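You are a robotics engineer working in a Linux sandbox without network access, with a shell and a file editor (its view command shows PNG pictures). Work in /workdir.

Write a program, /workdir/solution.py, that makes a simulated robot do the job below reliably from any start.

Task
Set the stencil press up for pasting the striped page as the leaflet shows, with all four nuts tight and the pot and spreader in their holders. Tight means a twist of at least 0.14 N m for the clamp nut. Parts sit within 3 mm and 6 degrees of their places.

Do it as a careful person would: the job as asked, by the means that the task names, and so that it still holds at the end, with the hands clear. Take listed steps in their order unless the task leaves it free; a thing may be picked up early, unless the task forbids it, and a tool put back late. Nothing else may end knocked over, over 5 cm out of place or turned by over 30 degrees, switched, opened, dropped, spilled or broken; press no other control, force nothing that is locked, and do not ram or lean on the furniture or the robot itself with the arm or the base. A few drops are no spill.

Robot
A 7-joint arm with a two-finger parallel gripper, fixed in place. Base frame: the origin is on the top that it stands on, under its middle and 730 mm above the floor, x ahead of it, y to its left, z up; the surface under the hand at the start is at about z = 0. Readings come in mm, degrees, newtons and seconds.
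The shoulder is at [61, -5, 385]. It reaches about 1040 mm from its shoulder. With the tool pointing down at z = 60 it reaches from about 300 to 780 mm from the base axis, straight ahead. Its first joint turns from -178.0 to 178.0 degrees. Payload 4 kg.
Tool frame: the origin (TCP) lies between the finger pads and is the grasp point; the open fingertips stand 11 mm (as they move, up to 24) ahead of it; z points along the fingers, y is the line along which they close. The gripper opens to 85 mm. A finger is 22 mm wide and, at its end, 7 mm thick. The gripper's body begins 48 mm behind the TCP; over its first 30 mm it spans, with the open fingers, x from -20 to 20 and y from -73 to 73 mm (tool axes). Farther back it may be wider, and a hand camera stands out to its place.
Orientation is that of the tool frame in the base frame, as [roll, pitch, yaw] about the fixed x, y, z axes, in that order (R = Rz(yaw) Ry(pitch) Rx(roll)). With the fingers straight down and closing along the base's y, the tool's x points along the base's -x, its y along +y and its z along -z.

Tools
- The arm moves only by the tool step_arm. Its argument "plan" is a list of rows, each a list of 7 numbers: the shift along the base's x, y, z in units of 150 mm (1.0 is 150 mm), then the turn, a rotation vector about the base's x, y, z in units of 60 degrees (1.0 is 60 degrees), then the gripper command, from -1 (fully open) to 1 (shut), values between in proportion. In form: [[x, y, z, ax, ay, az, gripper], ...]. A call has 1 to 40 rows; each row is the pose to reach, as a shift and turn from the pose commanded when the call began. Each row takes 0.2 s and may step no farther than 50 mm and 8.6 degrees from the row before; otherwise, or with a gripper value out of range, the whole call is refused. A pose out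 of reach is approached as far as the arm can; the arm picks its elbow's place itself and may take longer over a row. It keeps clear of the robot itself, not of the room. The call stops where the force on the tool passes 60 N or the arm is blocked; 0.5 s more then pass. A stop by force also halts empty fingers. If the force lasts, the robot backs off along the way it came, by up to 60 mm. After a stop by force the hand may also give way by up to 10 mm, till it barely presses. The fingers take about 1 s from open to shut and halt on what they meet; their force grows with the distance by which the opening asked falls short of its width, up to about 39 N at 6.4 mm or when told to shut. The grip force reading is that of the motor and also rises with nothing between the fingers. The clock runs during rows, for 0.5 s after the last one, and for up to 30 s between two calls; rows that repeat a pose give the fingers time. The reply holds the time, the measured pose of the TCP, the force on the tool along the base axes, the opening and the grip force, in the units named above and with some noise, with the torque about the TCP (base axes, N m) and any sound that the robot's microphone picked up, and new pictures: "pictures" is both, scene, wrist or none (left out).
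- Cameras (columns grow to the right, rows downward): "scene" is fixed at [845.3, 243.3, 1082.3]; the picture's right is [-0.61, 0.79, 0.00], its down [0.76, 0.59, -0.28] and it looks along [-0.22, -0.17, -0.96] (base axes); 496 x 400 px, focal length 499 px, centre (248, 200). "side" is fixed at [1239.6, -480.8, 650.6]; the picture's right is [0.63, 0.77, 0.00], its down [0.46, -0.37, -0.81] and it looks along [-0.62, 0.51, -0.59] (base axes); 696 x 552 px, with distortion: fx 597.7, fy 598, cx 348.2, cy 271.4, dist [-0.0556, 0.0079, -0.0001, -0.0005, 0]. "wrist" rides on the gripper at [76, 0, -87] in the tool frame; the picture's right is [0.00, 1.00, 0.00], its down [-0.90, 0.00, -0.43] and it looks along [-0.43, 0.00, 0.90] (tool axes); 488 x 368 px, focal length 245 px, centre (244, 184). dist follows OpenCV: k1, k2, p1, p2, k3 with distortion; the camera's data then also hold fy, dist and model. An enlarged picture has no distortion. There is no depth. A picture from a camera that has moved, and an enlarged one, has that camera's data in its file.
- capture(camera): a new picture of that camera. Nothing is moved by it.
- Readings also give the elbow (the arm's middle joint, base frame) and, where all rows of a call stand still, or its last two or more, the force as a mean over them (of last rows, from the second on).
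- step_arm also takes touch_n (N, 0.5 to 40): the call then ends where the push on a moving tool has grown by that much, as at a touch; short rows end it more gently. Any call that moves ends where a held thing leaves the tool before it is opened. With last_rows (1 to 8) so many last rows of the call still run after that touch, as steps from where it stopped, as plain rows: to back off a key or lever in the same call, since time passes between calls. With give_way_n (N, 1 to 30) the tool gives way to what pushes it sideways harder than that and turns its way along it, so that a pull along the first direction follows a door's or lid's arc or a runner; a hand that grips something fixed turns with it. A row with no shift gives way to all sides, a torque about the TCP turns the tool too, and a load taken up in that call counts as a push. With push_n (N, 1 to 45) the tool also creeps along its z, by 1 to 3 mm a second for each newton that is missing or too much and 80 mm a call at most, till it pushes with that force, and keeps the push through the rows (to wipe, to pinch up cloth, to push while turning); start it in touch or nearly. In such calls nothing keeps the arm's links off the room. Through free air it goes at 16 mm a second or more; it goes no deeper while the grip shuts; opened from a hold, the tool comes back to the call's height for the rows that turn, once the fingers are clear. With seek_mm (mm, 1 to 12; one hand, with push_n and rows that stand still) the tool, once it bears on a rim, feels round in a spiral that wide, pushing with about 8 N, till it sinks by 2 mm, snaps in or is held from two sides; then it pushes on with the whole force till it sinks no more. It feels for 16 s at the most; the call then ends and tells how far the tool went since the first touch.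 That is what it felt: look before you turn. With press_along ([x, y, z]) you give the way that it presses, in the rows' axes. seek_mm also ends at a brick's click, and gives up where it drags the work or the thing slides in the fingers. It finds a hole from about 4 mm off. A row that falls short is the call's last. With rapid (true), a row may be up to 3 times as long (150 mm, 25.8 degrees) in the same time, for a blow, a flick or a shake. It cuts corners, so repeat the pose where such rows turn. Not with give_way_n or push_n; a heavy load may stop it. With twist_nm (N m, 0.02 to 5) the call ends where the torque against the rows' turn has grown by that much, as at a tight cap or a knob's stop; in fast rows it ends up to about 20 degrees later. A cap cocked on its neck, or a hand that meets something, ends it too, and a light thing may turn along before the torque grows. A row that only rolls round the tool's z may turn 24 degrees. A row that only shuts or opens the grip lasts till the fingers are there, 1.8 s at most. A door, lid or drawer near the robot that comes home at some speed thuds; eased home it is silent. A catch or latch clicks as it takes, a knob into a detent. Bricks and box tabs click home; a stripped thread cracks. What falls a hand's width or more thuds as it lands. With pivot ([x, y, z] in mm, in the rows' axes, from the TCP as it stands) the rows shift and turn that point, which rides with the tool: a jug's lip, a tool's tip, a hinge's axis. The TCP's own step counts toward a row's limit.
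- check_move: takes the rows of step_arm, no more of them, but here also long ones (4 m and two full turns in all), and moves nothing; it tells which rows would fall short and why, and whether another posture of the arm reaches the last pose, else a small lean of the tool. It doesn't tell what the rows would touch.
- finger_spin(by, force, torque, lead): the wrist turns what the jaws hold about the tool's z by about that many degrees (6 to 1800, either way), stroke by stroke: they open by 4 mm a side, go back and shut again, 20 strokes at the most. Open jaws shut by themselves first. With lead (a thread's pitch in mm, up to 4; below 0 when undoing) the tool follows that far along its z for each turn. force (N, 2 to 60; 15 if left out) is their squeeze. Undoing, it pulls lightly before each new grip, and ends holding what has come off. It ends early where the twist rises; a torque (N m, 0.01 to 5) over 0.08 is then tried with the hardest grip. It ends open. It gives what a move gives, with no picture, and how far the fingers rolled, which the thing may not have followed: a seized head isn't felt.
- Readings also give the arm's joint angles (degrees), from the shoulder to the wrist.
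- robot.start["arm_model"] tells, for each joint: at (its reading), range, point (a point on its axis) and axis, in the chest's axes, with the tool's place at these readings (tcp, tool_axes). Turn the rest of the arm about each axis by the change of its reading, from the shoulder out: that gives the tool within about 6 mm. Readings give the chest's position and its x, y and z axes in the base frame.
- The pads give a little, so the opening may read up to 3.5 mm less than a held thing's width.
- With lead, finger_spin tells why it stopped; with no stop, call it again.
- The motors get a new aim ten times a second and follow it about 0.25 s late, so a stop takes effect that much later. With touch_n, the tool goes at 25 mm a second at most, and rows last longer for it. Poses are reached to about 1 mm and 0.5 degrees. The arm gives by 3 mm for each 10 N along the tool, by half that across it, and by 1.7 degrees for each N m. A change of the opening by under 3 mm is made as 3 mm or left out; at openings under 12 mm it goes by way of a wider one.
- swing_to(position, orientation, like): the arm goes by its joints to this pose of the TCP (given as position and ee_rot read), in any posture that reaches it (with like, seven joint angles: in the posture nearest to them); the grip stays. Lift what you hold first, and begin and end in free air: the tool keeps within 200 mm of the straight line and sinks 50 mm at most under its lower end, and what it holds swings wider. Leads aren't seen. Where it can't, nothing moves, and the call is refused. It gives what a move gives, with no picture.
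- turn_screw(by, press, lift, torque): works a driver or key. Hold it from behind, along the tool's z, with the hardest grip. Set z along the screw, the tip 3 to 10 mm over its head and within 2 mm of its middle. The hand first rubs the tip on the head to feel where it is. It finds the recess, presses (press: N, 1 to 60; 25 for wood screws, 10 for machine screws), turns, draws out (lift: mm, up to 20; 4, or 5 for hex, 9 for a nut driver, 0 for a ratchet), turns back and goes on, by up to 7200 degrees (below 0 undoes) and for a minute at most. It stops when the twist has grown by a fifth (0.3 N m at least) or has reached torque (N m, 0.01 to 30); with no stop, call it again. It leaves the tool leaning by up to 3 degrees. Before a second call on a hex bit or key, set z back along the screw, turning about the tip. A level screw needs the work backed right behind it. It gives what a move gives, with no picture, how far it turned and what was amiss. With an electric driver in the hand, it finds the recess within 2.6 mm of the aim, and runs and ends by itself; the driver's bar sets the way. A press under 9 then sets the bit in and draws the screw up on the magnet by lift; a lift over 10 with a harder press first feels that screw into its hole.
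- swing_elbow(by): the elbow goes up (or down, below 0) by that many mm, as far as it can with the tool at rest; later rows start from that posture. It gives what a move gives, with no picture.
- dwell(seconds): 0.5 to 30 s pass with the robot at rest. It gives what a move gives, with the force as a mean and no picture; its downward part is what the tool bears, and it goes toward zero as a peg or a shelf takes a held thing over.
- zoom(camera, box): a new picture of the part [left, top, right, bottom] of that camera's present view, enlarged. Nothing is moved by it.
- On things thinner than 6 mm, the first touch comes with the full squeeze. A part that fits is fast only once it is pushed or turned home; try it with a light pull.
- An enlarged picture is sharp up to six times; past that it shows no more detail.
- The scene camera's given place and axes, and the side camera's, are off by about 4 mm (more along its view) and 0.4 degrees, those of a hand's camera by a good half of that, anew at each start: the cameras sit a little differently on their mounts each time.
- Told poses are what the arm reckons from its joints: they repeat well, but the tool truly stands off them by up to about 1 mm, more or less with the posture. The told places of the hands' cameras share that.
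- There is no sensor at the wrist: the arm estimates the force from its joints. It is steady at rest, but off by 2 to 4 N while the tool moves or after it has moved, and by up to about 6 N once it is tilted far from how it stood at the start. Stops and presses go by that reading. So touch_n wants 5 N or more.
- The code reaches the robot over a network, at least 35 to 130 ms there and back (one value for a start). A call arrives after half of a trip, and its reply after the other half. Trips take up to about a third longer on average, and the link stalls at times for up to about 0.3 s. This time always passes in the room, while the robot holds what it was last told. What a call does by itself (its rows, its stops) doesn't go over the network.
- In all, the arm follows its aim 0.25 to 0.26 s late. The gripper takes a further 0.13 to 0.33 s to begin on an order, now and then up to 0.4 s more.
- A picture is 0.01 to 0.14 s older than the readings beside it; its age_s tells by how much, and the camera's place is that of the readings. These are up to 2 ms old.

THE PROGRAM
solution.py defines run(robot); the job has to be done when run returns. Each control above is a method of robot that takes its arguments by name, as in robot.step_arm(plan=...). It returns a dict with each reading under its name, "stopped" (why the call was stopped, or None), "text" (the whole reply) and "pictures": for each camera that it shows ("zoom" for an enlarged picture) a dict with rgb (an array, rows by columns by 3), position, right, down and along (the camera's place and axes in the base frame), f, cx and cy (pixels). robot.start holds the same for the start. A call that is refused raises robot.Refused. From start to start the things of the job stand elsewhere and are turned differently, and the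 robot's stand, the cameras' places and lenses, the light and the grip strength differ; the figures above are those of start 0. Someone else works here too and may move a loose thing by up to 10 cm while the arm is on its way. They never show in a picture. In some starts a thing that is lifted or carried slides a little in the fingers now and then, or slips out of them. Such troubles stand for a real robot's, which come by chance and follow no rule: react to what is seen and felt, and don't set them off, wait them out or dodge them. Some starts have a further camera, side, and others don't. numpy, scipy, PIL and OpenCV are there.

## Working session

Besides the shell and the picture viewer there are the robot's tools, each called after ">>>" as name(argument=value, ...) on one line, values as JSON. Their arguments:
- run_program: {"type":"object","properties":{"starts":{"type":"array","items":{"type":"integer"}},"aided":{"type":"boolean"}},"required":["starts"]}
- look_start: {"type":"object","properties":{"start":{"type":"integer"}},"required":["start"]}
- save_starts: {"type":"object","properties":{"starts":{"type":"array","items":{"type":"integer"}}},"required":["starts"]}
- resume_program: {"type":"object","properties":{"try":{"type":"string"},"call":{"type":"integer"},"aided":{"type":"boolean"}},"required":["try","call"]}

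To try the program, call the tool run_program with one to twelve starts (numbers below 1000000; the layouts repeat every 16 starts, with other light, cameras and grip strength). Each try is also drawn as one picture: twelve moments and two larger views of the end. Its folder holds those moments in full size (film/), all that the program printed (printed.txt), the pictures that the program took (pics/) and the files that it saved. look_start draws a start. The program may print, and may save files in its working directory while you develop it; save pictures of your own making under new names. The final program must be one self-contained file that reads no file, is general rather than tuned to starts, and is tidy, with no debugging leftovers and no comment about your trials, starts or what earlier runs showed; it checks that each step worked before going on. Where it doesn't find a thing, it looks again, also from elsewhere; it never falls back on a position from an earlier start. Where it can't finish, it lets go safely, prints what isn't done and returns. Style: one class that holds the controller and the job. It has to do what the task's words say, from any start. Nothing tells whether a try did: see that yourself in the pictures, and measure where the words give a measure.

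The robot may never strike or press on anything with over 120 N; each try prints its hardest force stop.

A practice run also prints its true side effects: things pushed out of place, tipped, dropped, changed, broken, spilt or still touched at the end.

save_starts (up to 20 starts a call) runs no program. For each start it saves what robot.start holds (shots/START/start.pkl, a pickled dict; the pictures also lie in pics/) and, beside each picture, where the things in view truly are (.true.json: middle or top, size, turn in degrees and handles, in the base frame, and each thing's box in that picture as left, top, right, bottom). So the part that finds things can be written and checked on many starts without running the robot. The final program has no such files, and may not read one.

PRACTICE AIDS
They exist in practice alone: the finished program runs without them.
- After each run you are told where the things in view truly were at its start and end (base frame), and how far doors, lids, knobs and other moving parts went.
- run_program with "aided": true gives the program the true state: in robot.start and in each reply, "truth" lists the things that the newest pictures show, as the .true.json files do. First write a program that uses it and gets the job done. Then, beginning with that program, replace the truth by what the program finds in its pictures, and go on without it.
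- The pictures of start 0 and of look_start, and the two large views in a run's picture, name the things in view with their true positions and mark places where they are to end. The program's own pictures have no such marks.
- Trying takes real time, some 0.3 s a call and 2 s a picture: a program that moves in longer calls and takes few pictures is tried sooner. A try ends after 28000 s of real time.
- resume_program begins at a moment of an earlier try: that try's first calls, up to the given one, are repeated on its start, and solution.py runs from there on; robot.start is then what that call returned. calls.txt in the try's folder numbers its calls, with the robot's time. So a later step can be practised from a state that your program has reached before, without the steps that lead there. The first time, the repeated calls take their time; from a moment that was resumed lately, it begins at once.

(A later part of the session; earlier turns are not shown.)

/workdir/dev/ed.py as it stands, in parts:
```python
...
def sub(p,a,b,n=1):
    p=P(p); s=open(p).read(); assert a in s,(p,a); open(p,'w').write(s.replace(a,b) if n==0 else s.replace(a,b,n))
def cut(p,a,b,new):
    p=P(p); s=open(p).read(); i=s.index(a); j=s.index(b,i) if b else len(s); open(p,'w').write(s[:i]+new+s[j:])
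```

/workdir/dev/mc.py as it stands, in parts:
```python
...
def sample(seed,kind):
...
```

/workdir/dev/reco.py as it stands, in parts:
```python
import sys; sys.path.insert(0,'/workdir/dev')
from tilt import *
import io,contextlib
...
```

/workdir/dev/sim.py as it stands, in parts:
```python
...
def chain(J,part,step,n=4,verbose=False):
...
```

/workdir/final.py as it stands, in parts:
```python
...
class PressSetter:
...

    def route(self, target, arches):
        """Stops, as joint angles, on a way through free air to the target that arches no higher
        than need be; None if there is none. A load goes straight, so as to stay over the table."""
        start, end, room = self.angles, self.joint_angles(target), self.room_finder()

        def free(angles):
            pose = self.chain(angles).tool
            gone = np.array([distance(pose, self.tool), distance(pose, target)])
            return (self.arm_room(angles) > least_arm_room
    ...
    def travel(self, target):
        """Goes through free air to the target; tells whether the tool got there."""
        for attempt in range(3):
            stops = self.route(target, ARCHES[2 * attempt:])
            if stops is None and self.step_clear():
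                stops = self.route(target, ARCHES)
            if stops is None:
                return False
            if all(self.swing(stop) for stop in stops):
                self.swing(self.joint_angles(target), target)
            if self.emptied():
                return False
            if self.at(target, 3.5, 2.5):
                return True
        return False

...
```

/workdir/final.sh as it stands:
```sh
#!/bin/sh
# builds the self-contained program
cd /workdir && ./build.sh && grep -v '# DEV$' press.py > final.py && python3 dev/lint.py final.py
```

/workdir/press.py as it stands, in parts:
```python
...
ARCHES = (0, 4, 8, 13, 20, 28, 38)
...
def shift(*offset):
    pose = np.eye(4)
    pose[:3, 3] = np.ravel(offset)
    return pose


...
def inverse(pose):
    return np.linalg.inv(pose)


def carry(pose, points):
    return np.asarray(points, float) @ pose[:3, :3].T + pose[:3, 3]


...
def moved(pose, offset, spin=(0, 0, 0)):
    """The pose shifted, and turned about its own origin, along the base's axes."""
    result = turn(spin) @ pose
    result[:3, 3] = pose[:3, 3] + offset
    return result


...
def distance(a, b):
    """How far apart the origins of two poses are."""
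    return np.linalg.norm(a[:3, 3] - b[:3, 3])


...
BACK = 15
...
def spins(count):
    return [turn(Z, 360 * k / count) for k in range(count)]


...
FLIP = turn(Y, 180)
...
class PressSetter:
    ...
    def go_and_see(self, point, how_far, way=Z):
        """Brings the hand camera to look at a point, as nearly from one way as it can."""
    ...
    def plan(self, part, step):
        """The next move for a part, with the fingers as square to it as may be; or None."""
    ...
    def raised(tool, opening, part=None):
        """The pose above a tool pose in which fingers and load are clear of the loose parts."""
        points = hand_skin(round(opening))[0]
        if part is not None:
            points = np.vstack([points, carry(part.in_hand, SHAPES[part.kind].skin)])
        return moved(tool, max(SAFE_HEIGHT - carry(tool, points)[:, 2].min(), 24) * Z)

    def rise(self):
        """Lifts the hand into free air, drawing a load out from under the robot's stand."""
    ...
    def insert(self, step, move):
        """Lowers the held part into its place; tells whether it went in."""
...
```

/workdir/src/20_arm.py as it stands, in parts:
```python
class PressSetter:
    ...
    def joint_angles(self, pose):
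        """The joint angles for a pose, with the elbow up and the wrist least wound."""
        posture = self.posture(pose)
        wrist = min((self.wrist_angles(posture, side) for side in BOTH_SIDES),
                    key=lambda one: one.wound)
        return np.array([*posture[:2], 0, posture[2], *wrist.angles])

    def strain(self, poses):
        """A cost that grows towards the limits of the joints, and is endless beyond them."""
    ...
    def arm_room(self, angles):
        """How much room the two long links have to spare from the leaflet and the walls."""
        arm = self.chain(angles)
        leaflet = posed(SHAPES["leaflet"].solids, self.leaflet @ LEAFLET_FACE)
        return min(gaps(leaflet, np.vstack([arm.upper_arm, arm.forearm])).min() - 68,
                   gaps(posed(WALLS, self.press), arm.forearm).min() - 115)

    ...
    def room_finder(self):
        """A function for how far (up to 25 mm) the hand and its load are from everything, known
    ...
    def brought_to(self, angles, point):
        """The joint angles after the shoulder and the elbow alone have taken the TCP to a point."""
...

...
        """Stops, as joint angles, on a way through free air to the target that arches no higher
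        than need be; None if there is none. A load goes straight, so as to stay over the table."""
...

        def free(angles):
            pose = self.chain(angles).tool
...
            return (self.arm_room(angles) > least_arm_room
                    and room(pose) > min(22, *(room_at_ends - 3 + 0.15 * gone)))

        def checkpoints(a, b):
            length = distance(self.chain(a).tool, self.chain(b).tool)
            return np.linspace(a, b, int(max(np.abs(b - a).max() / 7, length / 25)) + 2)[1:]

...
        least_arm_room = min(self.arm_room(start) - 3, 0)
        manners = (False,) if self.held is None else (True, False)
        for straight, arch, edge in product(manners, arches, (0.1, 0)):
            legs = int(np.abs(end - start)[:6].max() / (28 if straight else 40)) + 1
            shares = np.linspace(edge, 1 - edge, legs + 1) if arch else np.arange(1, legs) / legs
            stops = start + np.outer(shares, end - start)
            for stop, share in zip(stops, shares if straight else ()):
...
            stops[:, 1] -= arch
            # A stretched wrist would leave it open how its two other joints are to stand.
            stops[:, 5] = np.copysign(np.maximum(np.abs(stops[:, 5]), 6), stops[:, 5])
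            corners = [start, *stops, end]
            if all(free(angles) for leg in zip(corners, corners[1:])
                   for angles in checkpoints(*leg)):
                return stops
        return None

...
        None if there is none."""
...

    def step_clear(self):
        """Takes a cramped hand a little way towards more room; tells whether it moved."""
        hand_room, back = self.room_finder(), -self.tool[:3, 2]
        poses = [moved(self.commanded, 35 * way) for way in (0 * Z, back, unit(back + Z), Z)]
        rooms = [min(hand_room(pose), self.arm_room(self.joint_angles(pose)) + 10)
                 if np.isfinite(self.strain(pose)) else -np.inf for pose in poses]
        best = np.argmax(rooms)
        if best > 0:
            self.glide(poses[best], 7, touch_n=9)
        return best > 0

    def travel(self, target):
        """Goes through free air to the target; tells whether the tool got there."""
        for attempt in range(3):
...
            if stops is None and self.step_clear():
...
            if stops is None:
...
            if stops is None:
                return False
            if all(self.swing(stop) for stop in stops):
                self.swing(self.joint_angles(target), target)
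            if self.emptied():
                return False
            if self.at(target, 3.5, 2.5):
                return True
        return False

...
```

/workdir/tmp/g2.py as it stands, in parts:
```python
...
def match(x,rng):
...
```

```bash
cd /workdir; python3 - <<'E'
import sys; sys.path.insert(0,'dev')
from ed import *
cut('20','''    def route(self, target, arches):''','''    def step_clear(self):''','''    def route(self, start, target, arches):
        """Stops, as joint angles, on a way through free air to the target that arches no higher
        than need be; None if there is none. A load goes straight, so as to stay over the table."""
        source, end, room = self.chain(start).tool, self.joint_angles(target), self.room_finder()

        def free(angles):
            pose = self.chain(angles).tool
            gone = np.array([distance(pose, source), distance(pose, target)])
            return (self.arm_room(angles) > least_arm_room
                    and room(pose) > min(22, *(room_at_ends - 3 + 0.15 * gone)))

        def checkpoints(a, b):
            length = distance(self.chain(a).tool, self.chain(b).tool)
            return np.linspace(a, b, int(max(np.abs(b - a).max() / 7, length / 25)) + 2)[1:]

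        room_at_ends = np.array([room(source), room(target)])
        least_arm_room = min(self.arm_room(start) - 3, 0)
        manners = (False,) if self.held is None else (True, False)
        for straight, arch, edge in product(manners, arches, (0.1, 0)):
            legs = int(np.abs(end - start)[:6].max() / (28 if straight else 40)) + 1
            shares = np.linspace(edge, 1 - edge, legs + 1) if arch else np.arange(1, legs) / legs
            stops = start + np.outer(shares, end - start)
            for stop, share in zip(stops, shares if straight else ()):
                stop[:] = self.brought_to(stop, (source + share * (target - source))[:3, 3])
            stops[:, 1] -= arch
            # A stretched wrist would leave it open how its two other joints are to stand.
            stops[:, 5] = np.copysign(np.maximum(np.abs(stops[:, 5]), 6), stops[:, 5])
            corners = [start, *stops, end]
            if all(free(angles) for leg in zip(corners, corners[1:])
                   for angles in checkpoints(*leg)):
                return stops
        return None

    def detour(self, target):
        """Stops on a way to the target by a pose over the board, where the hand has room to turn;
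        None if there is none."""
        poses = np.array([self.press @ shift(x, -20, 170) @ spin @ FLIP
                          for x in (0, -170, 170) for spin in spins(6)])
        costs = self.strain(poses) + np.linalg.norm((poses - self.tool)[:, :3, 3], axis=1) / 200
        for pose in poses[np.argsort(costs)[:min(np.isfinite(costs).sum(), 8)]]:
            middle = self.joint_angles(pose)
            there = self.route(self.angles, pose, ARCHES)
            onward = None if there is None else self.route(middle, target, ARCHES)
            if onward is not None:
                print("  DETOUR")  # DEV
                return [*there, middle, *onward]
        return None

''')
sub('20','''            stops = self.route(target, ARCHES[2 * attempt:])
            if stops is None and self.step_clear():
                stops = self.route(target, ARCHES)
            if stops is None:
                return False
''','''            stops = self.route(self.angles, target, ARCHES[2 * attempt:])
            if stops is None and self.step_clear():
                stops = self.route(self.angles, target, ARCHES)
            if stops is None:
                stops = self.detour(target)
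            if stops is None:
                return False
''')
E
sed -i 's/s.route(target,ARCHES)/s.route(s.angles,target,ARCHES)/' dev/drop.py; sed -i "s/('ANEW','slipped','leant','REFUSED','LANDED',/('ANEW','slipped','leant','REFUSED','DETOUR',/" dev/harness.py; grep -n "\.route(" dev/*.py | cut -c1-160; ./final.sh; cat dev/res.sh; cat dev/sim.py dev/mc.py; grep -n "bar" runs/034_start1001/log.txt | head -5 | cut -c1-150; tail -5 runs/034_start1001/calls.txt | cut -c1-150
```

```text
dev/drop.py:11:            stops=s.route(s.angles,target,ARCHES)
triple blanks 0 lines 1960 prints 3
#!/bin/sh
# res.sh RUN STATE kind[,kind]: solution.py that resumes and does the open steps of these kinds
cat > /workdir/solution.py <<F
import sys; sys.path.insert(0,'/workdir/dev')
from harness import *
def run(robot):
    def fn(J):
        J.commanded=J.tool.copy(); J.held=None
        for s in J.steps:
            if s.part is None and s.kind in "$3".split(','):
                if "$4": J.parts=[p for p in J.parts if p.kind!=s.kind or any(p is x.part for x in J.steps)]; J.survey(carry(J.press,(100,0,0)))
                J.do(s)
        J.stand_clear()
    go(robot,fn,Dev,("$1",$2))
F
import sys; sys.path.insert(0,'/workdir/dev')
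from harness import *
from truth import things, press as tpress
KIND={'page':'page','stencil':'stencil','pin':'pin','bar':'bar','nut':'nut','pot':'pot','spreader':'spreader'}
def world(k):
    J=Dev(Fake(k)); T=things(k); p,yaw,R=tpress(T); J.press=shift(*p,0)@turn(Z,yaw); 
    lf=[x for x in T if 'leaflet' in x['name']]
    J.leaflet=J.press@shift(0,232,0)
    if lf:
        a=lf[0]['yaw']; J.leaflet=shift(*lf[0]['centre'][:2],0)@turn(Z,a)@shift(0,-58,0)
    for x in T:
        w=x['name'].split()[-1]
        if w in KIND and x['name']!='stencil press':
            c=np.array(x['centre']); Q=shift(*c[:2],0)@turn(Z,x['yaw'])
            if w=='spreader': Q=J.press@shift(240,6,21)@turn(Y,90)@turn(Z,90)
            else:
                Q=Q@RESTS[w][0]; Q[2,3]+=max(x['foot_top_z'][0],0)
            J.parts.append(Record(kind=w,pose=Q,failures=0))
    J.angles=np.array([0,30,0,90,0,60,0.]); J.tool=J.chain(J.angles).tool; return J
def advance(J,kind,nth=0):
    n=0
    for s in J.steps:
        if s.kind==kind:
            if n==nth: return s
            n+=1
        L=J.loose(s.kind)
        if not L: L=[Record(kind=s.kind,failures=0)]; J.parts+=L
        s.part=L[0]; s.part.pose=J.press@s.place
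def chain(J,part,step,n=4,verbose=False):
    out=[]
    for k in range(n):
        m=J.plan(part,step)
        if m is None: return out+['NONE']
        if verbose: J.dev_move(part,m)
        out.append(f"{'S' if m.staging else 'G'}{m.cost:.0f}({angle_between(m.start[:3,2],-Z):.0f}>{angle_between(m.end[:3,2],-Z):.0f},d{m.drop:.1f}{',skew' if m.gape>m.opening else ''})")
        if not m.staging: return out
        part.pose=m.target
    return out+['LOOP']
import os; os.environ['OMP_NUM_THREADS']='1'; os.environ['OPENBLAS_NUM_THREADS']='1'
import sys; sys.path.insert(0,'/workdir/dev')
from sim import *
from multiprocessing import Pool
from scipy.optimize import minimize
def settle(J,kind,Q):
    pts=surface(SHAPES[kind].solids,2.0); I=inverse(J.press)
    def drop(a,full=False):
        R=turn([a[0],a[1],0])@shift(-Q[:3,3])@Q; p=carry(R,pts)+Q[:3,3]*[1,1,0]
        fl=np.where((np.abs(p[:,0])<400)&(p[:,1]>-140)&(p[:,1]<180),8,0); z=(fl-p[:,2]).max()
        return shift(Q[0,3],Q[1,3],z)@R if full else z
    a=np.zeros(2)
    for st in (2,1,.5):
        for _ in range(20):
            c=[a+st*np.array([np.cos(t),np.sin(t)]) for t in np.arange(16)*np.pi/8]; z=[drop(x) for x in c]
            if min(z)<drop(a)-1e-3 and np.linalg.norm(a)<32: a=c[int(np.argmin(z))]
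            else: break
    return J.press@drop(a,True)
def sample(seed,kind):
    r=np.random.default_rng(seed); J=world(int(r.integers(16)))
    J.leaflet=J.press@shift(r.uniform(-70,70),r.uniform(213,251),0)@turn(Z,r.uniform(-8,8))
    s=advance(J,kind,int(r.integers(sum(x.kind==kind for x in J.steps))))
    J.parts=[p for p in J.parts if p.kind!=kind or any(p is x.part for x in J.steps)]
    for _ in range(200):
        if kind in('bar','nut'): xy=(r.uniform(-418,-90 if kind=='nut' else -200),r.uniform(-155,200)) if r.random()<.5 else (r.uniform(-418,-200),r.uniform(120,200))
        elif kind=='pin': xy=(r.uniform(-290,205),r.uniform(125,215)) if r.random()<.8 else (r.uniform(155,205),r.uniform(-60,130))
        elif kind=='pot': xy=(r.uniform(185,345),r.uniform(-160,-55))
        elif kind in('page','stencil'):
            a=r.uniform(0,6.283); xy=np.array((-235,-40) if kind=='page' else (270,110))+r.uniform(0,105)*np.array([np.cos(a),np.sin(a)])
        else: xy=(r.uniform(-380,380),r.uniform(-130,170))
        rest=RESTS[kind][0] if kind not in('pin','nut') or r.random()<.6 else RESTS[kind][int(r.choice([1,2]))]
        Q=settle(J,kind,shift(*xy,0)@turn(Z,r.uniform(-25,25) if kind in('page','stencil') else r.uniform(0,360))@rest) if kind!='pin' else J.press@shift(*xy,8*(xy[1]<180))@turn(Z,r.uniform(0,360))@rest
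        if clearance(J.solids(),carry(Q,SHAPES[kind].skin)+[0,0,.6])>-.3 and clearance(J.solids(),carry(Q,SHAPES[kind].skin[:]*[1.25,1.08,1])+[0,0,6])>0: break
    part=Record(kind=kind,pose=Q,failures=0); J.parts.append(part); return J,part,s
def f(a):
    J,part,s=sample(*a); Q=part.pose; t=time.time(); c=chain(J,part,s)
    return a,c,f'base {Q[:3,3].round()} r {np.linalg.norm(Q[:2,3]-[60,0]):.0f} {rel(J,Q)} lf {(inverse(J.press)@J.leaflet)[:2,3].round()} {time.time()-t:.0f}s'
if __name__=='__main__':
    for kind in sys.argv[1].split(','):
        with Pool(os.cpu_count()) as p: R=p.map(f,[(k,kind) for k in range(int(sys.argv[2]))],1)
        bad=[x for x in R if x[1][-1][0]!='G']; print(kind,'bad',len(bad),'of',len(R),'staged',sum(len(x[1])>1 for x in R))
        for x in bad: print(' ',x[0][0],x[1],x[2])
11:    sight bar 0.52 [492. 165.]
12:  [11] bar 0.13 [496.12 166.79   5.96] z[0. 0. 1.] yaw 0.6
13:    sight bar 0.39 [488. 245.]
14:  [12] bar 0.10 [485.13 257.37  15.83] z[ 0.46 -0.    0.89] yaw 14.0
15:    sight bar 0.37 [492.  97.]
208 341.0 s swing_to
209 343.5 s swing_to
210 345.8 s swing_to
211 348.3 s swing_to
212 350.6 s swing_to
```

```bash
cd /workdir; cat > dev/mc2.py <<'E'
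import os; os.environ['OMP_NUM_THREADS']='1'; os.environ['OPENBLAS_NUM_THREADS']='1'
import sys; sys.path.insert(0,'/workdir/dev')
from mc import *
import io,contextlib,types
def kin(J):
    def put(T): J.tool=T.copy(); J.commanded=T.copy(); J.angles=J.joint_angles(T)
    def swing(angles,target=None):
        J.angles=np.array(angles); J.tool=J.chain(J.angles).tool if target is None else target.copy(); J.commanded=J.tool.copy(); return True
    def follow(poses,**o): put(poses[-1])
    J.swing=swing; J.follow=follow; J.put=put; J.reading=dict(J.reading,stopped=None); return J
def f(a):
    J,part,s=sample(*a); kin(J); Q=part.pose; t=time.time(); r=np.random.default_rng(a[0]); ev=[]
    buf=io.StringIO()
    with contextlib.redirect_stdout(buf):
        J.go_and_see(carry(J.press,(0,0,22)),250)
        for k in range(5):
            m=J.plan(part,s)
            if m is None: ev.append('NONE'); break
            J.opening=m.gape
            if not J.travel(J.raised(m.start@shift(0,0,-BACK),m.gape)): ev.append('hover!'); J.shunned.append(m.start); continue
            J.shunned.append(m.start); m2=J.plan(part,s); J.shunned.pop()
            if not J.travel(J.raised(m2.start@shift(0,0,-BACK),m2.gape)): ev.append('swap!')
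            if not J.travel(J.raised(m.start@shift(0,0,-BACK),m.gape)): ev.append('back!')
            J.put(m.start); J.held=part; part.in_hand=m.in_hand; part.width=J.opening=m.width; J.rise()
            ok=J.travel(J.raised(m.end if m.staging else moved(m.end,(s.entry-8)*Z),m.width,part)); J.held=None
            if not ok: ev.append('carry!'); J.shunned.append(m.end); J.put(J.raised(m.start,m.gape)); continue
            ev.append('S' if m.staging else 'G')
            if not m.staging: break
            part.pose=m.target
    return a,ev,buf.getvalue().count('DETOUR'),f'base {Q[:3,3].round()} {rel(J,Q)} lf {(inverse(J.press)@J.leaflet)[:2,3].round()} {time.time()-t:.0f}s'
if __name__=='__main__':
    for kind in sys.argv[1].split(','):
        with Pool(os.cpu_count()) as p: R=p.map(f,[(k,kind) for k in range(int(sys.argv[2]))],1)
        bad=[x for x in R if x[1][-1]!='G' or any('!' in e for e in x[1])]; print(kind,'bad',len(bad),'of',len(R),'detours in',sum(x[2]>0 for x in R),flush=True)
        for x in bad[:10]: print(' ',x[0][0],x[1],x[2],x[3])
E
timeout 570 python3 dev/mc2.py bar 100
```

```text
bar bad 0 of 100 detours in 0
```

```bash
cd /workdir; sh dev/res.sh 034_start1001 197 bar; timeout 560 python3 dev/mc2.py nut,pin,pot,spreader,stencil,page 40
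```

```text
nut bad 0 of 40 detours in 0
```

>>> resume_program(try="034_start1001", call=197)

```text
start 1001: the program ran to its end; ended at 364 s after 46 calls; force stops 0; side effects: none; picture: runs/035_start1001/film.png
truly, at the start (base frame, mm): mounted striped page middle [395.0, -204.0, 15.0], turned 45.0 degrees; framed leaf stencil middle [647.0, 258.0, 16.0], turned 45.0 degrees; red register pin middle [323.0, 32.0, 19.0], turned 121.0 degrees; clamp bar middle [176.0, -206.0, 14.0], turned -54.0 degrees; red register pin middle [699.0, 80.0, 19.0], turned 123.0 degrees; clamp bar middle [211.0, -63.0, 11.0], turned -34.0 degrees; sealed paste pot middle [753.0, 33.0, 30.0], turned 125.0 degrees; pink paste spreader middle [708.0, 172.0, 21.0], turned 135.0 degrees; clamp nut middle [339.0, -281.0, 14.0], turned -176.0 degrees; clamp nut middle [285.0, -231.0, 14.0], turned -137.0 degrees; clamp nut middle [238.0, -293.0, 8.0], turned -112.0 degrees; clamp nut middle [297.0, -322.0, 14.0], turned -154.0 degrees; stencil press middle [534.0, -11.0, 28.0], turned 45.0 degrees; pink project board middle [520.0, 4.0, 10.0], turned 45.0 degrees; press leaflet middle [360.0, 279.0, 133.0], turned 38.0 degrees
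truly, at the end (base frame, mm): mounted striped page middle [508.0, -35.0, 26.0], turned 45.0 degrees; framed leaf stencil middle [522.0, -48.0, 30.0], turned 45.0 degrees; red register pin middle [424.0, -10.0, 23.0], turned 179.0 degrees; clamp bar middle [469.0, -102.0, 31.0], turned 45.0 degrees; red register pin middle [484.0, 49.0, 23.0], turned 148.0 degrees; clamp bar middle [575.0, 7.0, 31.0], turned -135.0 degrees; sealed paste pot middle [753.0, 33.0, 30.0], turned 125.0 degrees; pink paste spreader middle [708.0, 172.0, 21.0], turned 135.0 degrees; clamp nut middle [339.0, -281.0, 14.0], turned -176.0 degrees; clamp nut middle [285.0, -231.0, 14.0], turned -137.0 degrees; clamp nut middle [238.0, -293.0, 8.0], turned -112.0 degrees; clamp nut middle [297.0, -322.0, 14.0], turned -154.0 degrees; stencil press middle [534.0, -11.0, 28.0], turned 45.0 degrees; pink project board middle [520.0, 4.0, 10.0], turned 45.0 degrees; press leaflet middle [360.0, 279.0, 133.0], turned 38.0 degrees
END t 363.7 {'ANEW': 0, 'slipped': 0, 'leant': 0, 'REFUSED': 0, 'DETOUR': 1, 'SWING STOP': 0, 'NOT ARR': 0, 'fell short': 0, 'MOVED': 0, 'gripped': 1, 'sought': 0, 'Stopped': 0, 'Not done': 0} real 101 views 6 done 6
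```

```bash
cd /workdir; cp final.py solution.py; (nohup python3 dev/mc2.py pot,spreader,stencil,page,pin 30 > tmp/mc2.txt 2>&1 &); for k in 1018 1026; do echo "## $k"; grep -E "^==|MOVE|ANEW|gripped|fell short|put down|sought" runs/034_start$k/log.txt | sed -E 's/ from tilt/ ft/; s/post \[[^]]*\]//g; s/F \[[^]]*\] T \[[^]]*\]//; s/ z\[[^]]*\]//' | cut -c1-120 | uniq | awk '/^==/{if(n>1||a)printf "%s",buf; buf="";n=0;a=0} {buf=buf $0 "\n"} /gripped/{n++} /ANEW|fell/{a=1} END{if(n>1||a)printf "%s",buf}'; done
```

```text
## 1018
== page [-35.   1.] t=48.8
MOVE page t=48.8 cost 1.2 stage False  ft 0  to tilt 0  grip [ 0.   77.   30.07]
  ANEW t 57.8
MOVE page t=84.4 cost 1.5 stage False  ft 0  to tilt 0  grip [77.   -0.   28.38]
MOVE page t=91.5 cost 1.4 stage False  ft 0  to tilt 0  grip [77.   -0.   28.38]
  gripped t=98.4  op 30.0 gf 41.8 
== bar [-111.  -18.] t=214.1
MOVE bar t=214.1 cost 3.4 stage False  ft 14  to tilt 20  grip [-0.   -0.   24.02]
MOVE bar t=223.7 cost 2.9 stage False  ft 13  to tilt 20  grip [-0.   -0.   24.02]
  gripped t=230.5  op 20.0 gf 42.5 
  put down t=263.4  op 20.0 gf 41.8 
MOVE bar t=266.6 cost 4.2 stage False  ft 13  to tilt 20  grip [-0.   -0.   24.02]
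MOVE bar t=267.8 cost 4.2 stage False  ft 13  to tilt 20  grip [-0.   -0.   24.02]
  gripped t=274.6  op 20.0 gf 41.8 
== nut [ 41. -60.] t=572.6
MOVE nut t=572.6 cost 0.2 stage False  ft 0  to tilt 0  grip [ 0.  -0.  21.5]
MOVE nut t=576.0 cost 0.2 stage False  ft 0  to tilt 0  grip [ 0.  -0.  21.5]
  gripped t=583.6  op 20.4 gf 42.0 
  ANEW t 609.1
MOVE nut t=619.2 cost 10.1 stage True [-200.   -20.    18.8] yaw -125.4 ft 0  to tilt 0  grip [-1.5 -0.  21. ]
MOVE nut t=631.7 cost 9.9 stage True [-200.   -20.    18.8] yaw -125.4 ft 3  to tilt 0  grip [-1.5 -0.  21. ]
  gripped t=643.3  op 20.4 gf 42.2 
  put down t=657.6  op 20.4 gf 42.0 stopped in row 5: the force on the tool 
MOVE nut t=660.7 cost 6.2 stage False  ft 40  to tilt 50  grip [ 2.85 -0.   21.96]
MOVE nut t=668.4 cost 6.2 stage False  ft 40  to tilt 50  grip [ 2.85 -0.   21.96]
  gripped t=677.8  op 20.4 gf 42.1 
== spreader [ 97. -55.] t=1452.3
MOVE spreader t=1452.3 cost 16.5 stage True [-260.   -40.    13.5] yaw -120.2 ft 10  to tilt 10  grip [ 1.97 -0.   22.74
MOVE spreader t=1469.9 cost 16.1 stage True [-260.   -40.    13.5] yaw 149.8 ft 10  to tilt 10  grip [ 1.97 -0.   22.74]
  gripped t=1480.4  op 11.8 gf 41.9 
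  put down t=1495.9  op 11.8 gf 41.4 
MOVE spreader t=1499.1 cost 9.8 stage False  ft 40  to tilt 50  grip [-2.47 -0.   26.38]
MOVE spreader t=1512.2 cost 9.7 stage False  ft 50  to tilt 40  grip [-6.71 -0.   23.62]
  gripped t=1523.8  op 11.8 gf 41.6 
  STOP fell short [2.7, 1.6, 4.8] [ 97.45 -34.15  65.02] yaw 90.2
  sought t=1564.5  op 11.8 gf 41.5  off [-1.84  1.02 -0.05]
  STOP fell short [-0.5, -0.1, -1.5] [ 95.67   1.36 120.72] yaw 89.7
## 1026
== bar [-111.  -18.] t=196.1
MOVE bar t=196.1 cost 4.7 stage False  ft 20  to tilt 20  grip [-0.   -0.   25.02]
MOVE bar t=203.9 cost 4.7 stage False  ft 20  to tilt 20  grip [-0.   -0.   25.02]
  gripped t=210.7  op 20.0 gf 40.7 
  put down t=250.7  op 20.0 gf 41.0 stopped in row 5: the force on the tool 
MOVE bar t=254.2 cost 7.2 stage False  ft 10  to tilt 10  grip [-24.62   0.    27.36]
MOVE bar t=256.0 cost 7.2 stage False  ft 10  to tilt 10  grip [-24.62   0.    27.36]
  gripped t=262.6  op 20.0 gf 41.3 
== spreader [ 97. -55.] t=1307.0
MOVE spreader t=1307.0 cost 14.6 stage True [320.  120.   13.5] yaw -105.2 ft 0  to tilt 0  grip [-2.   -0.   21.09]
MOVE spreader t=1327.4 cost 14.9 stage True [320.  120.   13.5] yaw -105.2 ft 0  to tilt 0  grip [-2.   -0.   21.09]
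  gripped t=1337.8  op 12.1 gf 41.0 
  put down t=1353.6  op 12.1 gf 40.1 
MOVE spreader t=1356.7 cost 8.0 stage False  ft 50  to tilt 40  grip [-2.71 -0.   26.62]
MOVE spreader t=1369.9 cost 8.0 stage False  ft 50  to tilt 40  grip [-2.71 -0.   26.62]
  gripped t=1379.7  op 12.1 gf 40.3 
  ANEW t 1383.2
MOVE spreader t=1390.2 cost 12.0 stage False  ft 40  to tilt 50  grip [ 2.47 -0.   26.38]
MOVE spreader t=1404.2 cost 11.7 stage False  ft 40  to tilt 50  grip [ 2.47 -0.   26.38]
  gripped t=1415.8  op 12.1 gf 41.1 
```

```bash
cd /workdir; f() { sed -E 's/post \[[^]]*\]//g; s/ T \[[^]]*\]//; s/ +/ /g' | cut -c1-165; }; echo 1018 bar; awk '/gripped t=230.5/,/put down t=263.4/' runs/034_start1018/log.txt | f; echo 1018 nut; awk '/gripped t=583.6/,/ANEW t 609.1/' runs/034_start1018/log.txt | f; echo 1018 spr; awk '/gripped t=1523.8/,0' runs/034_start1018/log.txt | grep -v "^[a-z_ ]*: " | f | head -30; echo 1026 bar; awk '/gripped t=210.7/,/put down t=250.7/' runs/034_start1026/log.txt | f;  echo 1026 spr; awk '/gripped t=1379.7/,/MOVE spreader t=1390/' runs/034_start1026/log.txt | f
```

```text
1018 bar
 gripped t=230.5 F [0.9, 0.0, 0.6] op 20.0 gf 42.5 
 [82] press 0.85 d [-0. 1.47 -0.04] [-0.04 0.01 -0.06]
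 [82] bar 0.82 [-111.13 -17.34 70.27] z[ 0. -0. 1.] yaw 179.8 inhand d [-0.05 -0.17 0.07] [-0.04 -0.23 0.1 ]
 [83] press 0.68 d [-0.23 0.39 -0.05] [-0.02 0.01 0.07]
 [83] bar 0.84 [-111.73 -16.47 56.92] z[ 0. -0. 1.] yaw -179.8 inhand d [-0.02 -0. -0.01] [ 0.01 -0.06 0.03]
 lined up t=241.4 F [2.3, 0.3, 1.7] op 20.0 gf 41.9 off [ 0.03 -0.25 23.47]
 STOP stopped in row 6: the force on the tool changed [-0.6, 0.0, 2.4] [-111.12 -25.84 75.43] z[ 0.01 0.34 -0.94] yaw -89.9
 lowered t=243.3 F [-0.6, 0.0, 2.4] op 20.0 gf 41.9 stopped in row 6: the force on the tool off [-0.27 0.25 21.47]
 [84] press 0.63 d [-0.02 -0. -0.01] [-0.02 0.02 0.04]
 [84] bar 0.85 [-111.05 -16.68 55.9 ] z[-0. -0. 1.] yaw 180.0 inhand d [-0.05 -0.05 -0. ] [-0.02 -0.33 -0.05]
 lined up t=245.1 F [-0.8, -0.2, 1.2] op 20.0 gf 42.0 off [ 0.68 0.11 23.8 ]
 STOP stopped in row 7: the force on the tool changed [-1.1, -0.1, 2.5] [-111.03 -27.54 76.13] z[ 0. 0.34 -0.94] yaw -89.9
 lowered t=247.2 F [-1.1, -0.1, 2.5] op 20.0 gf 41.5 stopped in row 7: the force on the tool off [ 1.18 0.21 22.1 ]
 [85] press 0.63 d [-0.25 -0. -0.07] [-0.02 0.02 0. ]
 [85] bar 0.85 [-111.42 -18.07 55.69] z[-0. -0.01 1. ] yaw 180.0 inhand d [-0.21 -0.01 -0. ] [-0.03 -0.43 0.02]
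 lined up t=249.8 F [-1.3, -0.3, 0.8] op 20.0 gf 42.0 off [-0.18 0.38 23.57]
 STOP stopped in row 5: the force on the tool changed [-1.7, 0.2, 2.0] [-111.82 -25.83 76.33] z[ 0. 0.33 -0.94] yaw -89.9
 lowered t=251.4 F [-1.7, 0.2, 2.0] op 20.0 gf 41.9 stopped in row 5: the force on the tool off [-0.48 -0.32 22.37]
 [86] bar 0.89 [-272.76 187.38 76.46] z[0.01 0.1 0.99] yaw 173.4 inhand d [-0.07 0.01 0.02] [ 0.03 -0.17 -0. ]
 put down t=263.4 F [0.7, 1.9, 4.5] op 20.0 gf 41.8 
1018 nut
 gripped t=583.6 F [2.0, -2.2, 3.1] op 20.4 gf 42.0 
 [111] press 0.90 d [-0.47 0.32 -0.03] [-0. -0.01 0.12]
 [112] nut 0.92 [ 41.41 -60.22 69.34] z[-0. 0. 1.] yaw -90.2 inhand d [ 0.54 -0.08 0.07] [ 0.09 0.38 -0.02]
 [113] press 0.91 d [-0.32 0.26 0.09] [-0.02 -0.02 0.14]
 [114] nut 0.94 [ 40.31 -59.54 57.64] z[0. 0.01 1. ] yaw -90.2 inhand d [0.13 0.1 0.01] [ 0.09 0.13 -0. ]
 lined up t=592.0 F [-0.2, -0.1, 1.4] op 20.4 gf 41.8 off [-0.04 0.15 5.83]
 lowered t=594.0 F [0.2, -1.5, 6.2] op 20.4 gf 41.9 off [0.56 0.65 2.03]
 [115] press 0.90 d [-0.53 0.1 -0.05] [-0. -0. 0.1]
 [116] nut 0.12 [ 40.65 -59.82 48.47] z[ 0. -0. 1.] yaw -90.2
gauge [-0.01 0.08 -0.08] [-0.03 0.06 0. ] 0.11664371994188151
 [117] press 0.92 d [-0.47 0.46 0.05] [-0.02 -0.01 0.09]
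 [118] nut 0.12 [ 40.72 -59.49 47.32] z[ 0. -0. 1.] yaw -90.2
gauge [ 0.02 0.1 -1.36] [-0.1 0.11 0. ] 0.12245826583573889
 [119] press 0.86 d [-0.96 0.27 0.08] [-0.03 -0.02 0.11]
 [120] nut 0.08 [ 40.12 -59.65 49.33] z[-0. -0. 1.] yaw -90.2
gauge [ 0.02 -0.02 0.62] [0.1 0.08 0. ] 0.07771045545125373
 [121] press 0.95 d [ 0.4 -0.09 0.02] [-0.07 0.06 0.17]
 [122] nut 0.08 [ 41.63 -59.95 48.11] z[ 0. -0. 1.] yaw -90.2
gauge [ 0.04 0.01 -0.54] [-0.05 0.22 -0. ] 0.08163357781217025
 [123] nut 0.18 [ 36.5 -63.61 50.87] z[-0.4 -0.16 0.9 ] yaw -151.1
 ANEW t 609.1
1018 spr
 gripped t=1523.8 F [1.4, -0.3, -1.3] op 11.8 gf 41.6 
 [175] press 0.93 d [-0.36 -1.23 0.08] [-0.02 0.02 0.04]
 [175] spreader 0.72 [ 96.94 -54.82 102.8 ] z[ 0.02 -0. 1. ] yaw -0.5 inhand d [ 0.42 -0.11 0.16] [ 0.93 0.04 -0.1 ]
 [176] press 0.92 d [-0.33 -1.44 0.08] [-0.03 0.01 0.01]
 [176] spreader 0.71 [ 96.56 -56.53 81.46] z[-0.02 -0. 1. ] yaw -0.7 inhand d [ 0.03 -0.11 0.1 ] [ 0. -0. 0.95]
 lined up t=1544.1 F [0.5, -0.1, -0.2] op 11.8 gf 41.9 off [ 0.06 -0.48 28.25]
 STOP stopped in row 6: the force on the tool changed [-0.1, -0.4, 0.0] [ 96.94 -35.85 91.02] z[ 0.02 -0.65 -0.76] yaw 91.1
 lowered t=1546.0 F [-0.1, -0.4, 0.0] op 11.8 gf 41.8 stopped in row 6: the force on the tool off [-0.14 0.52 25.95]
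 STOP fell short [2.7, 1.6, 4.8] [ 97.45 -34.15 65.02] z[ 0.01 -0.67 -0.74] yaw 90.2
joints allow a turn about the tool's z of: [330.0, -130.0]
 sought t=1564.5 F [2.7, 1.6, 4.8] op 11.8 gf 41.5 off [-1.84 1.02 -0.05]
 STOP fell short [-0.5, -0.1, -1.5] [ 95.67 1.36 120.72] z[-0.01 -0.66 -0.75] yaw 89.7
 [177] press 0.83 d [-0.72 0.03 -0.02] [ 0. -0. 0.04]
 pinched t=1582.8 F [-0.7, -0.8, 1.0] op 1.9 gf 35.8 
 [178] press 0.85 d [-0.67 -0.08 -0.12] [-0.02 0. 0.09]
 [178] spreader 0.24 [ 96.55 -54.76 50.94] z[-0. 0. 1.] yaw 0.8
gauge [-0.15 0.13 0.05] [ 0.15 -0.02 0.71] 0.2389884332141048
 [179] press 0.80 d [-0.07 0.32 -0.04] [-0.01 -0.01 0.1 ]
 [179] spreader 0.90 [ 97.32 -54.63 50.87] z[0. 0.01 1. ] yaw 0.8
gauge [ 0.12 0.3 -0.11] [-0.03 -0.31 0.73] 0.8963230619571618
The press is set up.
1026 bar
 gripped t=210.7 F [-0.6, 0.5, -0.2] op 20.0 gf 40.7 
 [73] press 0.85 d [-0.24 1.15 -0.03] [-0.02 -0. 0.1 ]
 [73] bar 0.76 [-110.65 -17.95 69.17] z[-0. -0.01 1. ] yaw -179.8 inhand d [-0.17 -0.01 0.2 ] [-0.04 -0.39 -0.08]
 [74] press 0.68 d [-0.26 0.56 -0.07] [-0.01 -0. 0.07]
 [74] bar 0.85 [-112.14 -16.53 56.91] z[-0. -0.01 1. ] yaw -179.8 inhand d [-0.26 0.02 0.04] [-0.01 -0.52 -0.04]
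 lined up t=221.3 F [0.3, 1.4, 1.9] op 20.0 gf 40.7 off [ 0.16 -0.56 23.84]
 STOP stopped in row 17: the force on the tool changed [1.6, 1.1, 1.1] [-111.17 -25.88 63.97] z[ 0. 0.33 -0.95] yaw -90.2
 lowered t=225.2 F [1.6, 1.1, 1.1] op 20.0 gf 40.7 stopped in row 17: the force on the tool off [-0.14 0.24 9.54]
 [75] press 0.61 d [ 0.05 -0. -0.11] [-0.02 0.01 0.07]
 [75] bar 0.83 [-110.97 -17.54 56.75] z[-0. 0. 1.] yaw 180.0 inhand d [-0.05 0. 0.09] [-0.03 -0.07 -0.02]
 lined up t=227.6 F [-0.1, 1.5, 0.8] op 20.0 gf 41.1 off [-0.07 0.23 23.17]
 STOP stopped in row 15: the force on the tool changed [0.1, 1.3, 3.0] [-111.17 -26.02 64.67] z[ 0. 0.33 -0.94] yaw -90.1
 lowered t=231.1 F [0.1, 1.3, 3.0] op 20.0 gf 40.9 stopped in row 15: the force on the tool off [-0.67 0.33 10.17]
 [76] press 0.57 d [ 0.01 0. -0.01] [-0.02 0.01 0.07]
 [76] bar 0.79 [-110.9 -18.09 55.79] z[-0. 0. 1.] yaw 179.9 inhand d [-0.02 0. 0.13] [-0.02 0.07 0.01]
 lined up t=233.5 F [-0.5, 0.7, 1.2] op 20.0 gf 41.2 off [-0.01 0.03 23.15]
 STOP stopped in row 15: the force on the tool changed [0.3, 1.2, 1.8] [-110.89 -26.73 64.37] z[ 0. 0.33 -0.94] yaw -90.1
 lowered t=237.1 F [0.3, 1.2, 1.8] op 20.0 gf 41.1 stopped in row 15: the force on the tool off [-0.01 0.13 9.65]
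 [77] bar 0.86 [-236.76 150.7 70.32] z[0.01 0.01 1. ] yaw -90.0 inhand d [0.01 0.05 0.15] [ 0.09 0.29 -0.01]
 STOP stopped in row 5: the force on the tool changed [-0.3, 0.6, 1.6] [-226.64 150.21 37.27] z[-0.33 0.01 -0.94] yaw 0.0
 put down t=250.7 F [-0.3, 0.6, 1.6] op 20.0 gf 41.0 stopped in row 5: the force on the tool 
1026 spr
 gripped t=1379.7 F [1.7, 2.5, 2.1] op 12.1 gf 40.3 
 ANEW t 1383.2
 sight spreader 1.36 [323.5 133. ]
 [147] spreader 0.41 [322.99 129.52 13.68] z[-0.98 -0.18 -0. ] yaw -79.5
 sight spreader 1.34 [323.5 116.5]
 [148] spreader 0.90 [322.13 124.4 13.68] z[-1. -0.06 -0. ] yaw -86.7
MOVE spreader t=1390.2 cost 12.0 stage False from tilt 40 to tilt 50 grip [ 2.47 -0. 26.38]
```

```bash
cd /workdir; cat > dev/ins.py <<'E'
import re,glob,sys,numpy as np,collections
R=collections.defaultdict(list)
for f in sorted(sum((glob.glob(f'/workdir/runs/{r}*/log.txt') for r in sys.argv[1].split(',')),[])):
    kind=None; last=None; pr=[]
    for l in open(f):
        if l.startswith('== '): kind=l.split()[1]
        if l.startswith('MOVE'): pr=[]
        m=re.match(r'\s+\[\d+\] press (\S+) d \[([^\]]*)\]',l)
        if m: pr.append([float(x) for x in m.group(2).split()][:2])
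        if l.startswith('  lowered'):
            o=[float(x) for x in l.split('off [')[1].rstrip(']\n').split()]; last=dict(z=o[2],run=f.split('/')[-2],pr=pr[-2:],ok=None); R[kind].append(last)
        if l.startswith('  sought') and last: last['sought']=1
        if l.startswith('gauge') and last and float(l.split()[-1])>.55 and last is R[kind][-1]: last['ok']=True
for k,v in R.items():
    z=np.array([e['z'] for e in v]); print(k,len(v),'z pct',np.percentile(z,[5,50,75,90,95]).round(1),'stuck',(z>2.2).sum())
    print('    in but not gauged ok:',[(e['run'][4:],e['z']) for e in v if e['z']<2.2 and not e['ok']][:8])
    print('    1.2<z<2.2:',sorted(e['z'] for e in v if 1.2<e['z']<2.2)[-14:])
    if k in('bar','stencil','page','pot'): print('    stuck:',[(e['run'][9:],e['z']) for e in v if e['z']>2.2][:24])
    d=np.array([np.subtract(*e['pr']) for e in v if len(e['pr'])==2]); print('    press change between last two views, rms',np.sqrt((d**2).mean(0)).round(2))
E
python3 dev/ins.py 025,033,034; cat tmp/mc2.txt
```

```text
page 31 z pct [-0.5 -0.   0.2  0.4  0.7] stuck 0
    in but not gauged ok: []
    1.2<z<2.2: [1.87]
    stuck: []
    press change between last two views, rms [0.22 0.22]
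pin 69 z pct [-0.   1.2  1.6  2.9  5.9] stuck 8
    in but not gauged ok: [('start48', 0.71)]
    1.2<z<2.2: [1.47, 1.48, 1.49, 1.51, 1.59, 1.62, 1.7, 1.71, 1.75, 1.75, 1.81, 1.82, 1.95, 2.15]
    press change between last two views, rms [0.21 0.2 ]
stencil 35 z pct [-0.6  0.   0.2  0.5  1.8] stuck 1
    in but not gauged ok: []
    1.2<z<2.2: [1.7, 2.08]
    stuck: [('1018', 16.87)]
    press change between last two views, rms [0.24 0.2 ]
bar 82 z pct [-0.7 -0.2  0.7  9.6 20.1] stuck 15
    in but not gauged ok: []
    1.2<z<2.2: [1.37, 1.63, 1.67]
    stuck: [('55', 22.11), ('55', 9.6), ('57', 10.16), ('113', 9.34), ('113', 8.98), ('120', 9.5), ('121', 8.11), ('123', 20.59), ('1018', 21.47), ('1018', 22.1), ('1018', 22.37), ('1026', 9.54), ('1026', 10.17), ('1026', 9.65), ('1068', 9.67)]
    press change between last two views, rms [0.22 0.31]
nut 133 z pct [-0.2  0.3  0.6  0.9  1.9] stuck 5
    in but not gauged ok: [('start1018', 2.03)]
    1.2<z<2.2: [1.22, 1.23, 1.59, 1.71, 1.84, 1.95, 2.03]
    press change between last two views, rms [0.25 0.26]
pot 42 z pct [-0.   0.5  1.6 10.2 12.1] stuck 9
    in but not gauged ok: []
    1.2<z<2.2: [1.46, 1.67, 1.81]
    stuck: [('59', 8.58), ('59', 9.13), ('59', 8.97), ('60', 10.6), ('60', 10.36), ('60', 8.79), ('123', 12.13), ('123', 14.32), ('123', 13.73)]
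    press change between last two views, rms [0.25 0.24]
spreader 34 z pct [-0.6 -0.   0.4  8.1 16.4] stuck 4
    in but not gauged ok: [('start60', 0.77)]
    1.2<z<2.2: []
    press change between last two views, rms [0.23 0.28]
pot bad 0 of 30 detours in 0
```

```bash
cd /workdir; f() { sed -E 's/post \[[^]]*\]//g; s/ T \[[^]]*\]//; s/ +/ /g; s/stopped in row [0-9]+: the force on the tool//' | cut -c1-150; }; awk '/== pot/,/== spreader/' runs/033_start123/log.txt | grep -v STOP | f | head -32; echo; awk '/== pot/,/== spreader/' runs/025_start60/log.txt | grep -v STOP | f | head -20; echo; grep -B6 "lowered.* 9.34\]" runs/033_start113/log.txt | grep -v STOP | f;  grep -B6 "lowered.* 9.5 \]" runs/033_start120/log.txt | grep -v STOP| f; grep -B6 "lowered.*20.59\]" runs/033_start123/log.txt | grep -v STOP| f
```

```text
== pot [97. 40.] t=1256.6
 checkpoint call 406
MOVE pot t=1256.6 cost 1.6 stage False from tilt 20 to tilt 20 grip [-1.71 -0. 15.4 ]
 [118] pot 0.92 [ 292.03 -128.04 29.91] z[-0. 0. 1.] yaw -1.7
MOVE pot t=1265.6 cost 1.4 stage False from tilt 20 to tilt 20 grip [-1.71 -0. 15.4 ]
 [119] pot 0.92 [ 291.87 -127.99 29.91] z[-0. 0. 1.] yaw -1.7
 gripped t=1272.8 F [0.6, 0.9, 0.1] op 51.6 gf 21.5 
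 [120] press 0.88 d [-0.28 0.15 -0.11] [-0.01 0.02 0.07]
 [120] pot 0.77 [96.34 39.79 86.08] z[0.03 0. 1. ] yaw 14.8 inhand d [-0.51 0.37 -0.28] [ 0.28 -1.63 0.11]
 [121] press 0.85 d [ 0.01 0.08 -0.01] [-0. 0. 0.09]
 [121] pot 0.76 [96.11 39.93 47.99] z[0.03 0.01 1. ] yaw 14.8 inhand d [-0.37 0.08 -0.25] [-0.08 -1.62 -0.03]
 lined up t=1290.8 F [-1.0, -1.7, 6.2] op 51.2 gf 21.6 off [ 0.1 0.13 13.83]
 lowered t=1292.5 F [0.8, -1.1, -1.6] op 51.2 gf 21.2  off [ 0.4 -1.37 12.13]
 [122] press 0.85 d [-0.1 -0.23 0.05] [ 0.01 -0.01 0.1 ]
 [122] pot 0.71 [95.88 39.89 47.76] z[0. 0. 1.] yaw 15.0 inhand d [-0.42 0.05 -0.36] [ 0.04 -0.49 0.02]
 lined up t=1297.1 F [0.3, 0.6, -0.3] op 51.2 gf 20.8 off [-0.27 1.78 14.22]
 lowered t=1298.6 F [0.4, -0.2, -0.1] op 51.2 gf 21.2  off [-0.47 2.28 14.32]
 [123] press 0.83 d [ 0.49 -0.34 0.03] [ 0. -0.01 0.1 ]
 [123] pot 0.70 [99.51 40.18 47.76] z[0.01 0. 1. ] yaw 15.0 inhand d [-0.09 -0. -0.21] [ 0.04 -0.29 0.02]
 lined up t=1303.3 F [-2.0, -3.8, 7.8] op 51.2 gf 21.1 off [-0.04 -0.1 13.93]
 lowered t=1304.7 F [-0.2, -0.5, -0.8] op 51.2 gf 21.1  off [-0.04 -0.3 13.73]
 [124] pot 0.79 [ 290.09 -127.86 82.57] z[ 0.06 -0.04 1. ] yaw -31.9 inhand d [-2.29 0.03 4.98] [-0.04 -0.21 -0.02]
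 put down t=1323.5 F [0.2, -1.9, 3.2] op 51.2 gf 21.5 
 [125] pot 0.91 [ 295.75 -131.86 29.91] z[-0. 0. 1.] yaw -31.8
MOVE pot t=1326.9 cost 1.7 stage False from tilt 20 to tilt 20 grip [-1.71 -0. 15.4 ]
 [126] pot 0.92 [ 295.72 -131.93 29.91] z[-0. 0. 1.] yaw -31.8
MOVE pot t=1329.0 cost 1.7 stage False from tilt 20 to tilt 20 grip [-1.71 -0. 15.4 ]
 [127] pot 0.92 [ 295.78 -131.71 29.91] z[-0. 0. 1.] yaw -31.8
 gripped t=1336.3 F [-0.1, -1.1, 0.0] op 51.2 gf 21.5 
 [128] press 0.65 d [-0.35 -0.24 -0.01] [0. 0. 0.06]
 [128] pot 0.85 [95.96 39.57 86.52] z[ 0. -0.01 1. ] yaw -45.1 inhand d [-0.24 0.57 -0.27] [ 0.43 -0.61 0.16]
 [129] press 0.74 d [-0.24 -0.46 0.02] [ 0. -0. 0.01]

== pot [97. 40.] t=1237.0
 checkpoint call 405
MOVE pot t=1237.0 cost 1.0 stage False from tilt 8 to tilt 20 grip [-1.71 -0. 15.4 ]
 [117] pot 0.91 [ 194.87 -153.87 27.59] z[-0. -0.25 0.97] yaw 3.4
MOVE pot t=1245.2 cost 1.0 stage False from tilt 8 to tilt 20 grip [-1.71 -0. 15.4 ]
 [118] pot 0.92 [ 194.81 -154.14 28.23] z[ 0.01 -0.27 0.96] yaw 3.6
 gripped t=1252.5 F [-0.9, 1.5, 0.2] op 52.0 gf 27.5 
 [119] press 0.81 d [ 0.11 -0.29 -0.1 ] [-0.01 0.02 -0.11]
 [119] pot 0.67 [96.77 39.79 86.24] z[0.03 0.01 1. ] yaw 14.9 inhand d [-0.61 -0.12 -0.26] [-0.08 -1.56 -0.03]
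 [120] press 0.79 d [-0.09 -1.1 0.08] [ 0.02 -0.02 -0.1 ]
 [120] pot 0.82 [96.93 39.19 47.87] z[0.04 0.01 1. ] yaw 14.9 inhand d [-0.54 -0.03 -0.02] [ 0.03 -2.18 0.01]
 lined up t=1269.2 F [-1.0, 0.9, -1.6] op 52.0 gf 27.3 off [ 0.32 0.59 12. ]
 lowered t=1270.9 F [-1.2, 0.6, -0.6] op 52.0 gf 27.2  off [ 0.42 0.39 10.6 ]
 [121] press 0.71 d [-0.15 -0.65 -0.02] [-0. 0. -0.16]
 [121] pot 0.76 [97.26 38.79 46.57] z[ 0. -0. 1.] yaw 14.9 inhand d [-0.19 0.07 0.12] [ 0.04 -0.09 0.02]
 lined up t=1272.8 F [-0.4, 0.7, -1.4] op 52.0 gf 27.9 off [ 0.4 -0.08 13.36]
 lowered t=1274.8 F [-2.0, 0.4, -0.5] op 52.0 gf 27.7  off [-0. 0.02 10.36]
 [122] press 0.70 d [-0.1 -0.8 -0.02] [-0. 0.01 -0.13]
 [122] pot 0.82 [97.59 38.59 46.76] z[0. 0. 1.] yaw 14.9 inhand d [-0.08 0.01 0.28] [ 0.02 -0.07 0.01]
 lined up t=1276.7 F [-0.6, 1.1, -1.8] op 52.0 gf 27.5 off [ 0.06 0.31 12.19]

 [79] press 0.83 d [-0.08 0.09 -0.03] [-0. 0. 0.01]
 [79] bar 0.92 [-111.15 -18.3 69.45] z[ 0. -0. 1.] yaw 179.9 inhand d [-0.08 -0.21 0.08] [-0.05 -0.32 -0.08]
 [80] press 0.81 d [-0.01 0.09 0.03] [-0. 0.01 0.06]
 [80] bar 0.91 [-110.99 -18.02 56.87] z[ 0. -0. 1.] yaw -179.8 inhand d [ 0.01 -0.13 0.03] [-0.03 0.02 0.17]
 lined up t=333.3 F [0.5, -1.4, -1.5] op 20.0 gf 28.1 off [-0.19 0.19 23.54]
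 lowered t=337.2 F [-1.2, 0.6, -1.8] op 20.0 gf 27.8  off [0.31 0.39 9.34]
 [87] press 0.90 d [-0.13 -0.47 0.03] [ 0. -0.02 -0.01]
 [87] bar 0.90 [ 41.4 -18.67 70.07] z[ 0. -0.01 1. ] yaw -179.6 inhand d [ 0.17 -0.09 0.09] [-0.05 -0.46 -0.29]
 [88] press 0.89 d [-0.39 -0.29 -0.05] [ 0.01 -0. -0.02]
 [88] bar 0.90 [ 40.23 -18.21 57.01] z[-0. 0. 1.] yaw 179.9 inhand d [-0.03 0.02 -0. ] [ 0.01 -0.04 -0.04]
 lined up t=266.5 F [-1.6, -0.2, 1.1] op 19.9 gf 36.6 off [ 0.64 0.05 22.9 ]
 lowered t=270.2 F [-2.1, 0.1, 1.8] op 19.9 gf 36.3  off [0.74 0.05 9.5 ]
 [70] press 0.93 d [-0.26 0.58 0.07] [0.02 0.11 0.08]
 [70] bar 0.83 [ 40.94 -17.13 66.57] z[ 0. -0. 1.] yaw 179.4 inhand d [0.47 0.65 3.44] [ 0.27 -0.08 0.37]
 [71] press 0.92 d [-0.21 0.4 0.09] [0. 0.08 0.14]
 [71] bar 0.85 [ 40.86 -17.19 58.13] z[ 0. -0. 1.] yaw 180.0 inhand d [ 0.05 0.05 -0. ] [ 0.01 0.06 -0.05]
 lined up t=258.2 F [-0.5, 1.2, -1.7] op 20.0 gf 22.2 off [ 0.3 0.04 23.69]
 lowered t=260.1 F [-0.3, 1.1, -0.5] op 20.0 gf 21.7  off [-0.1 0.04 20.59]
```

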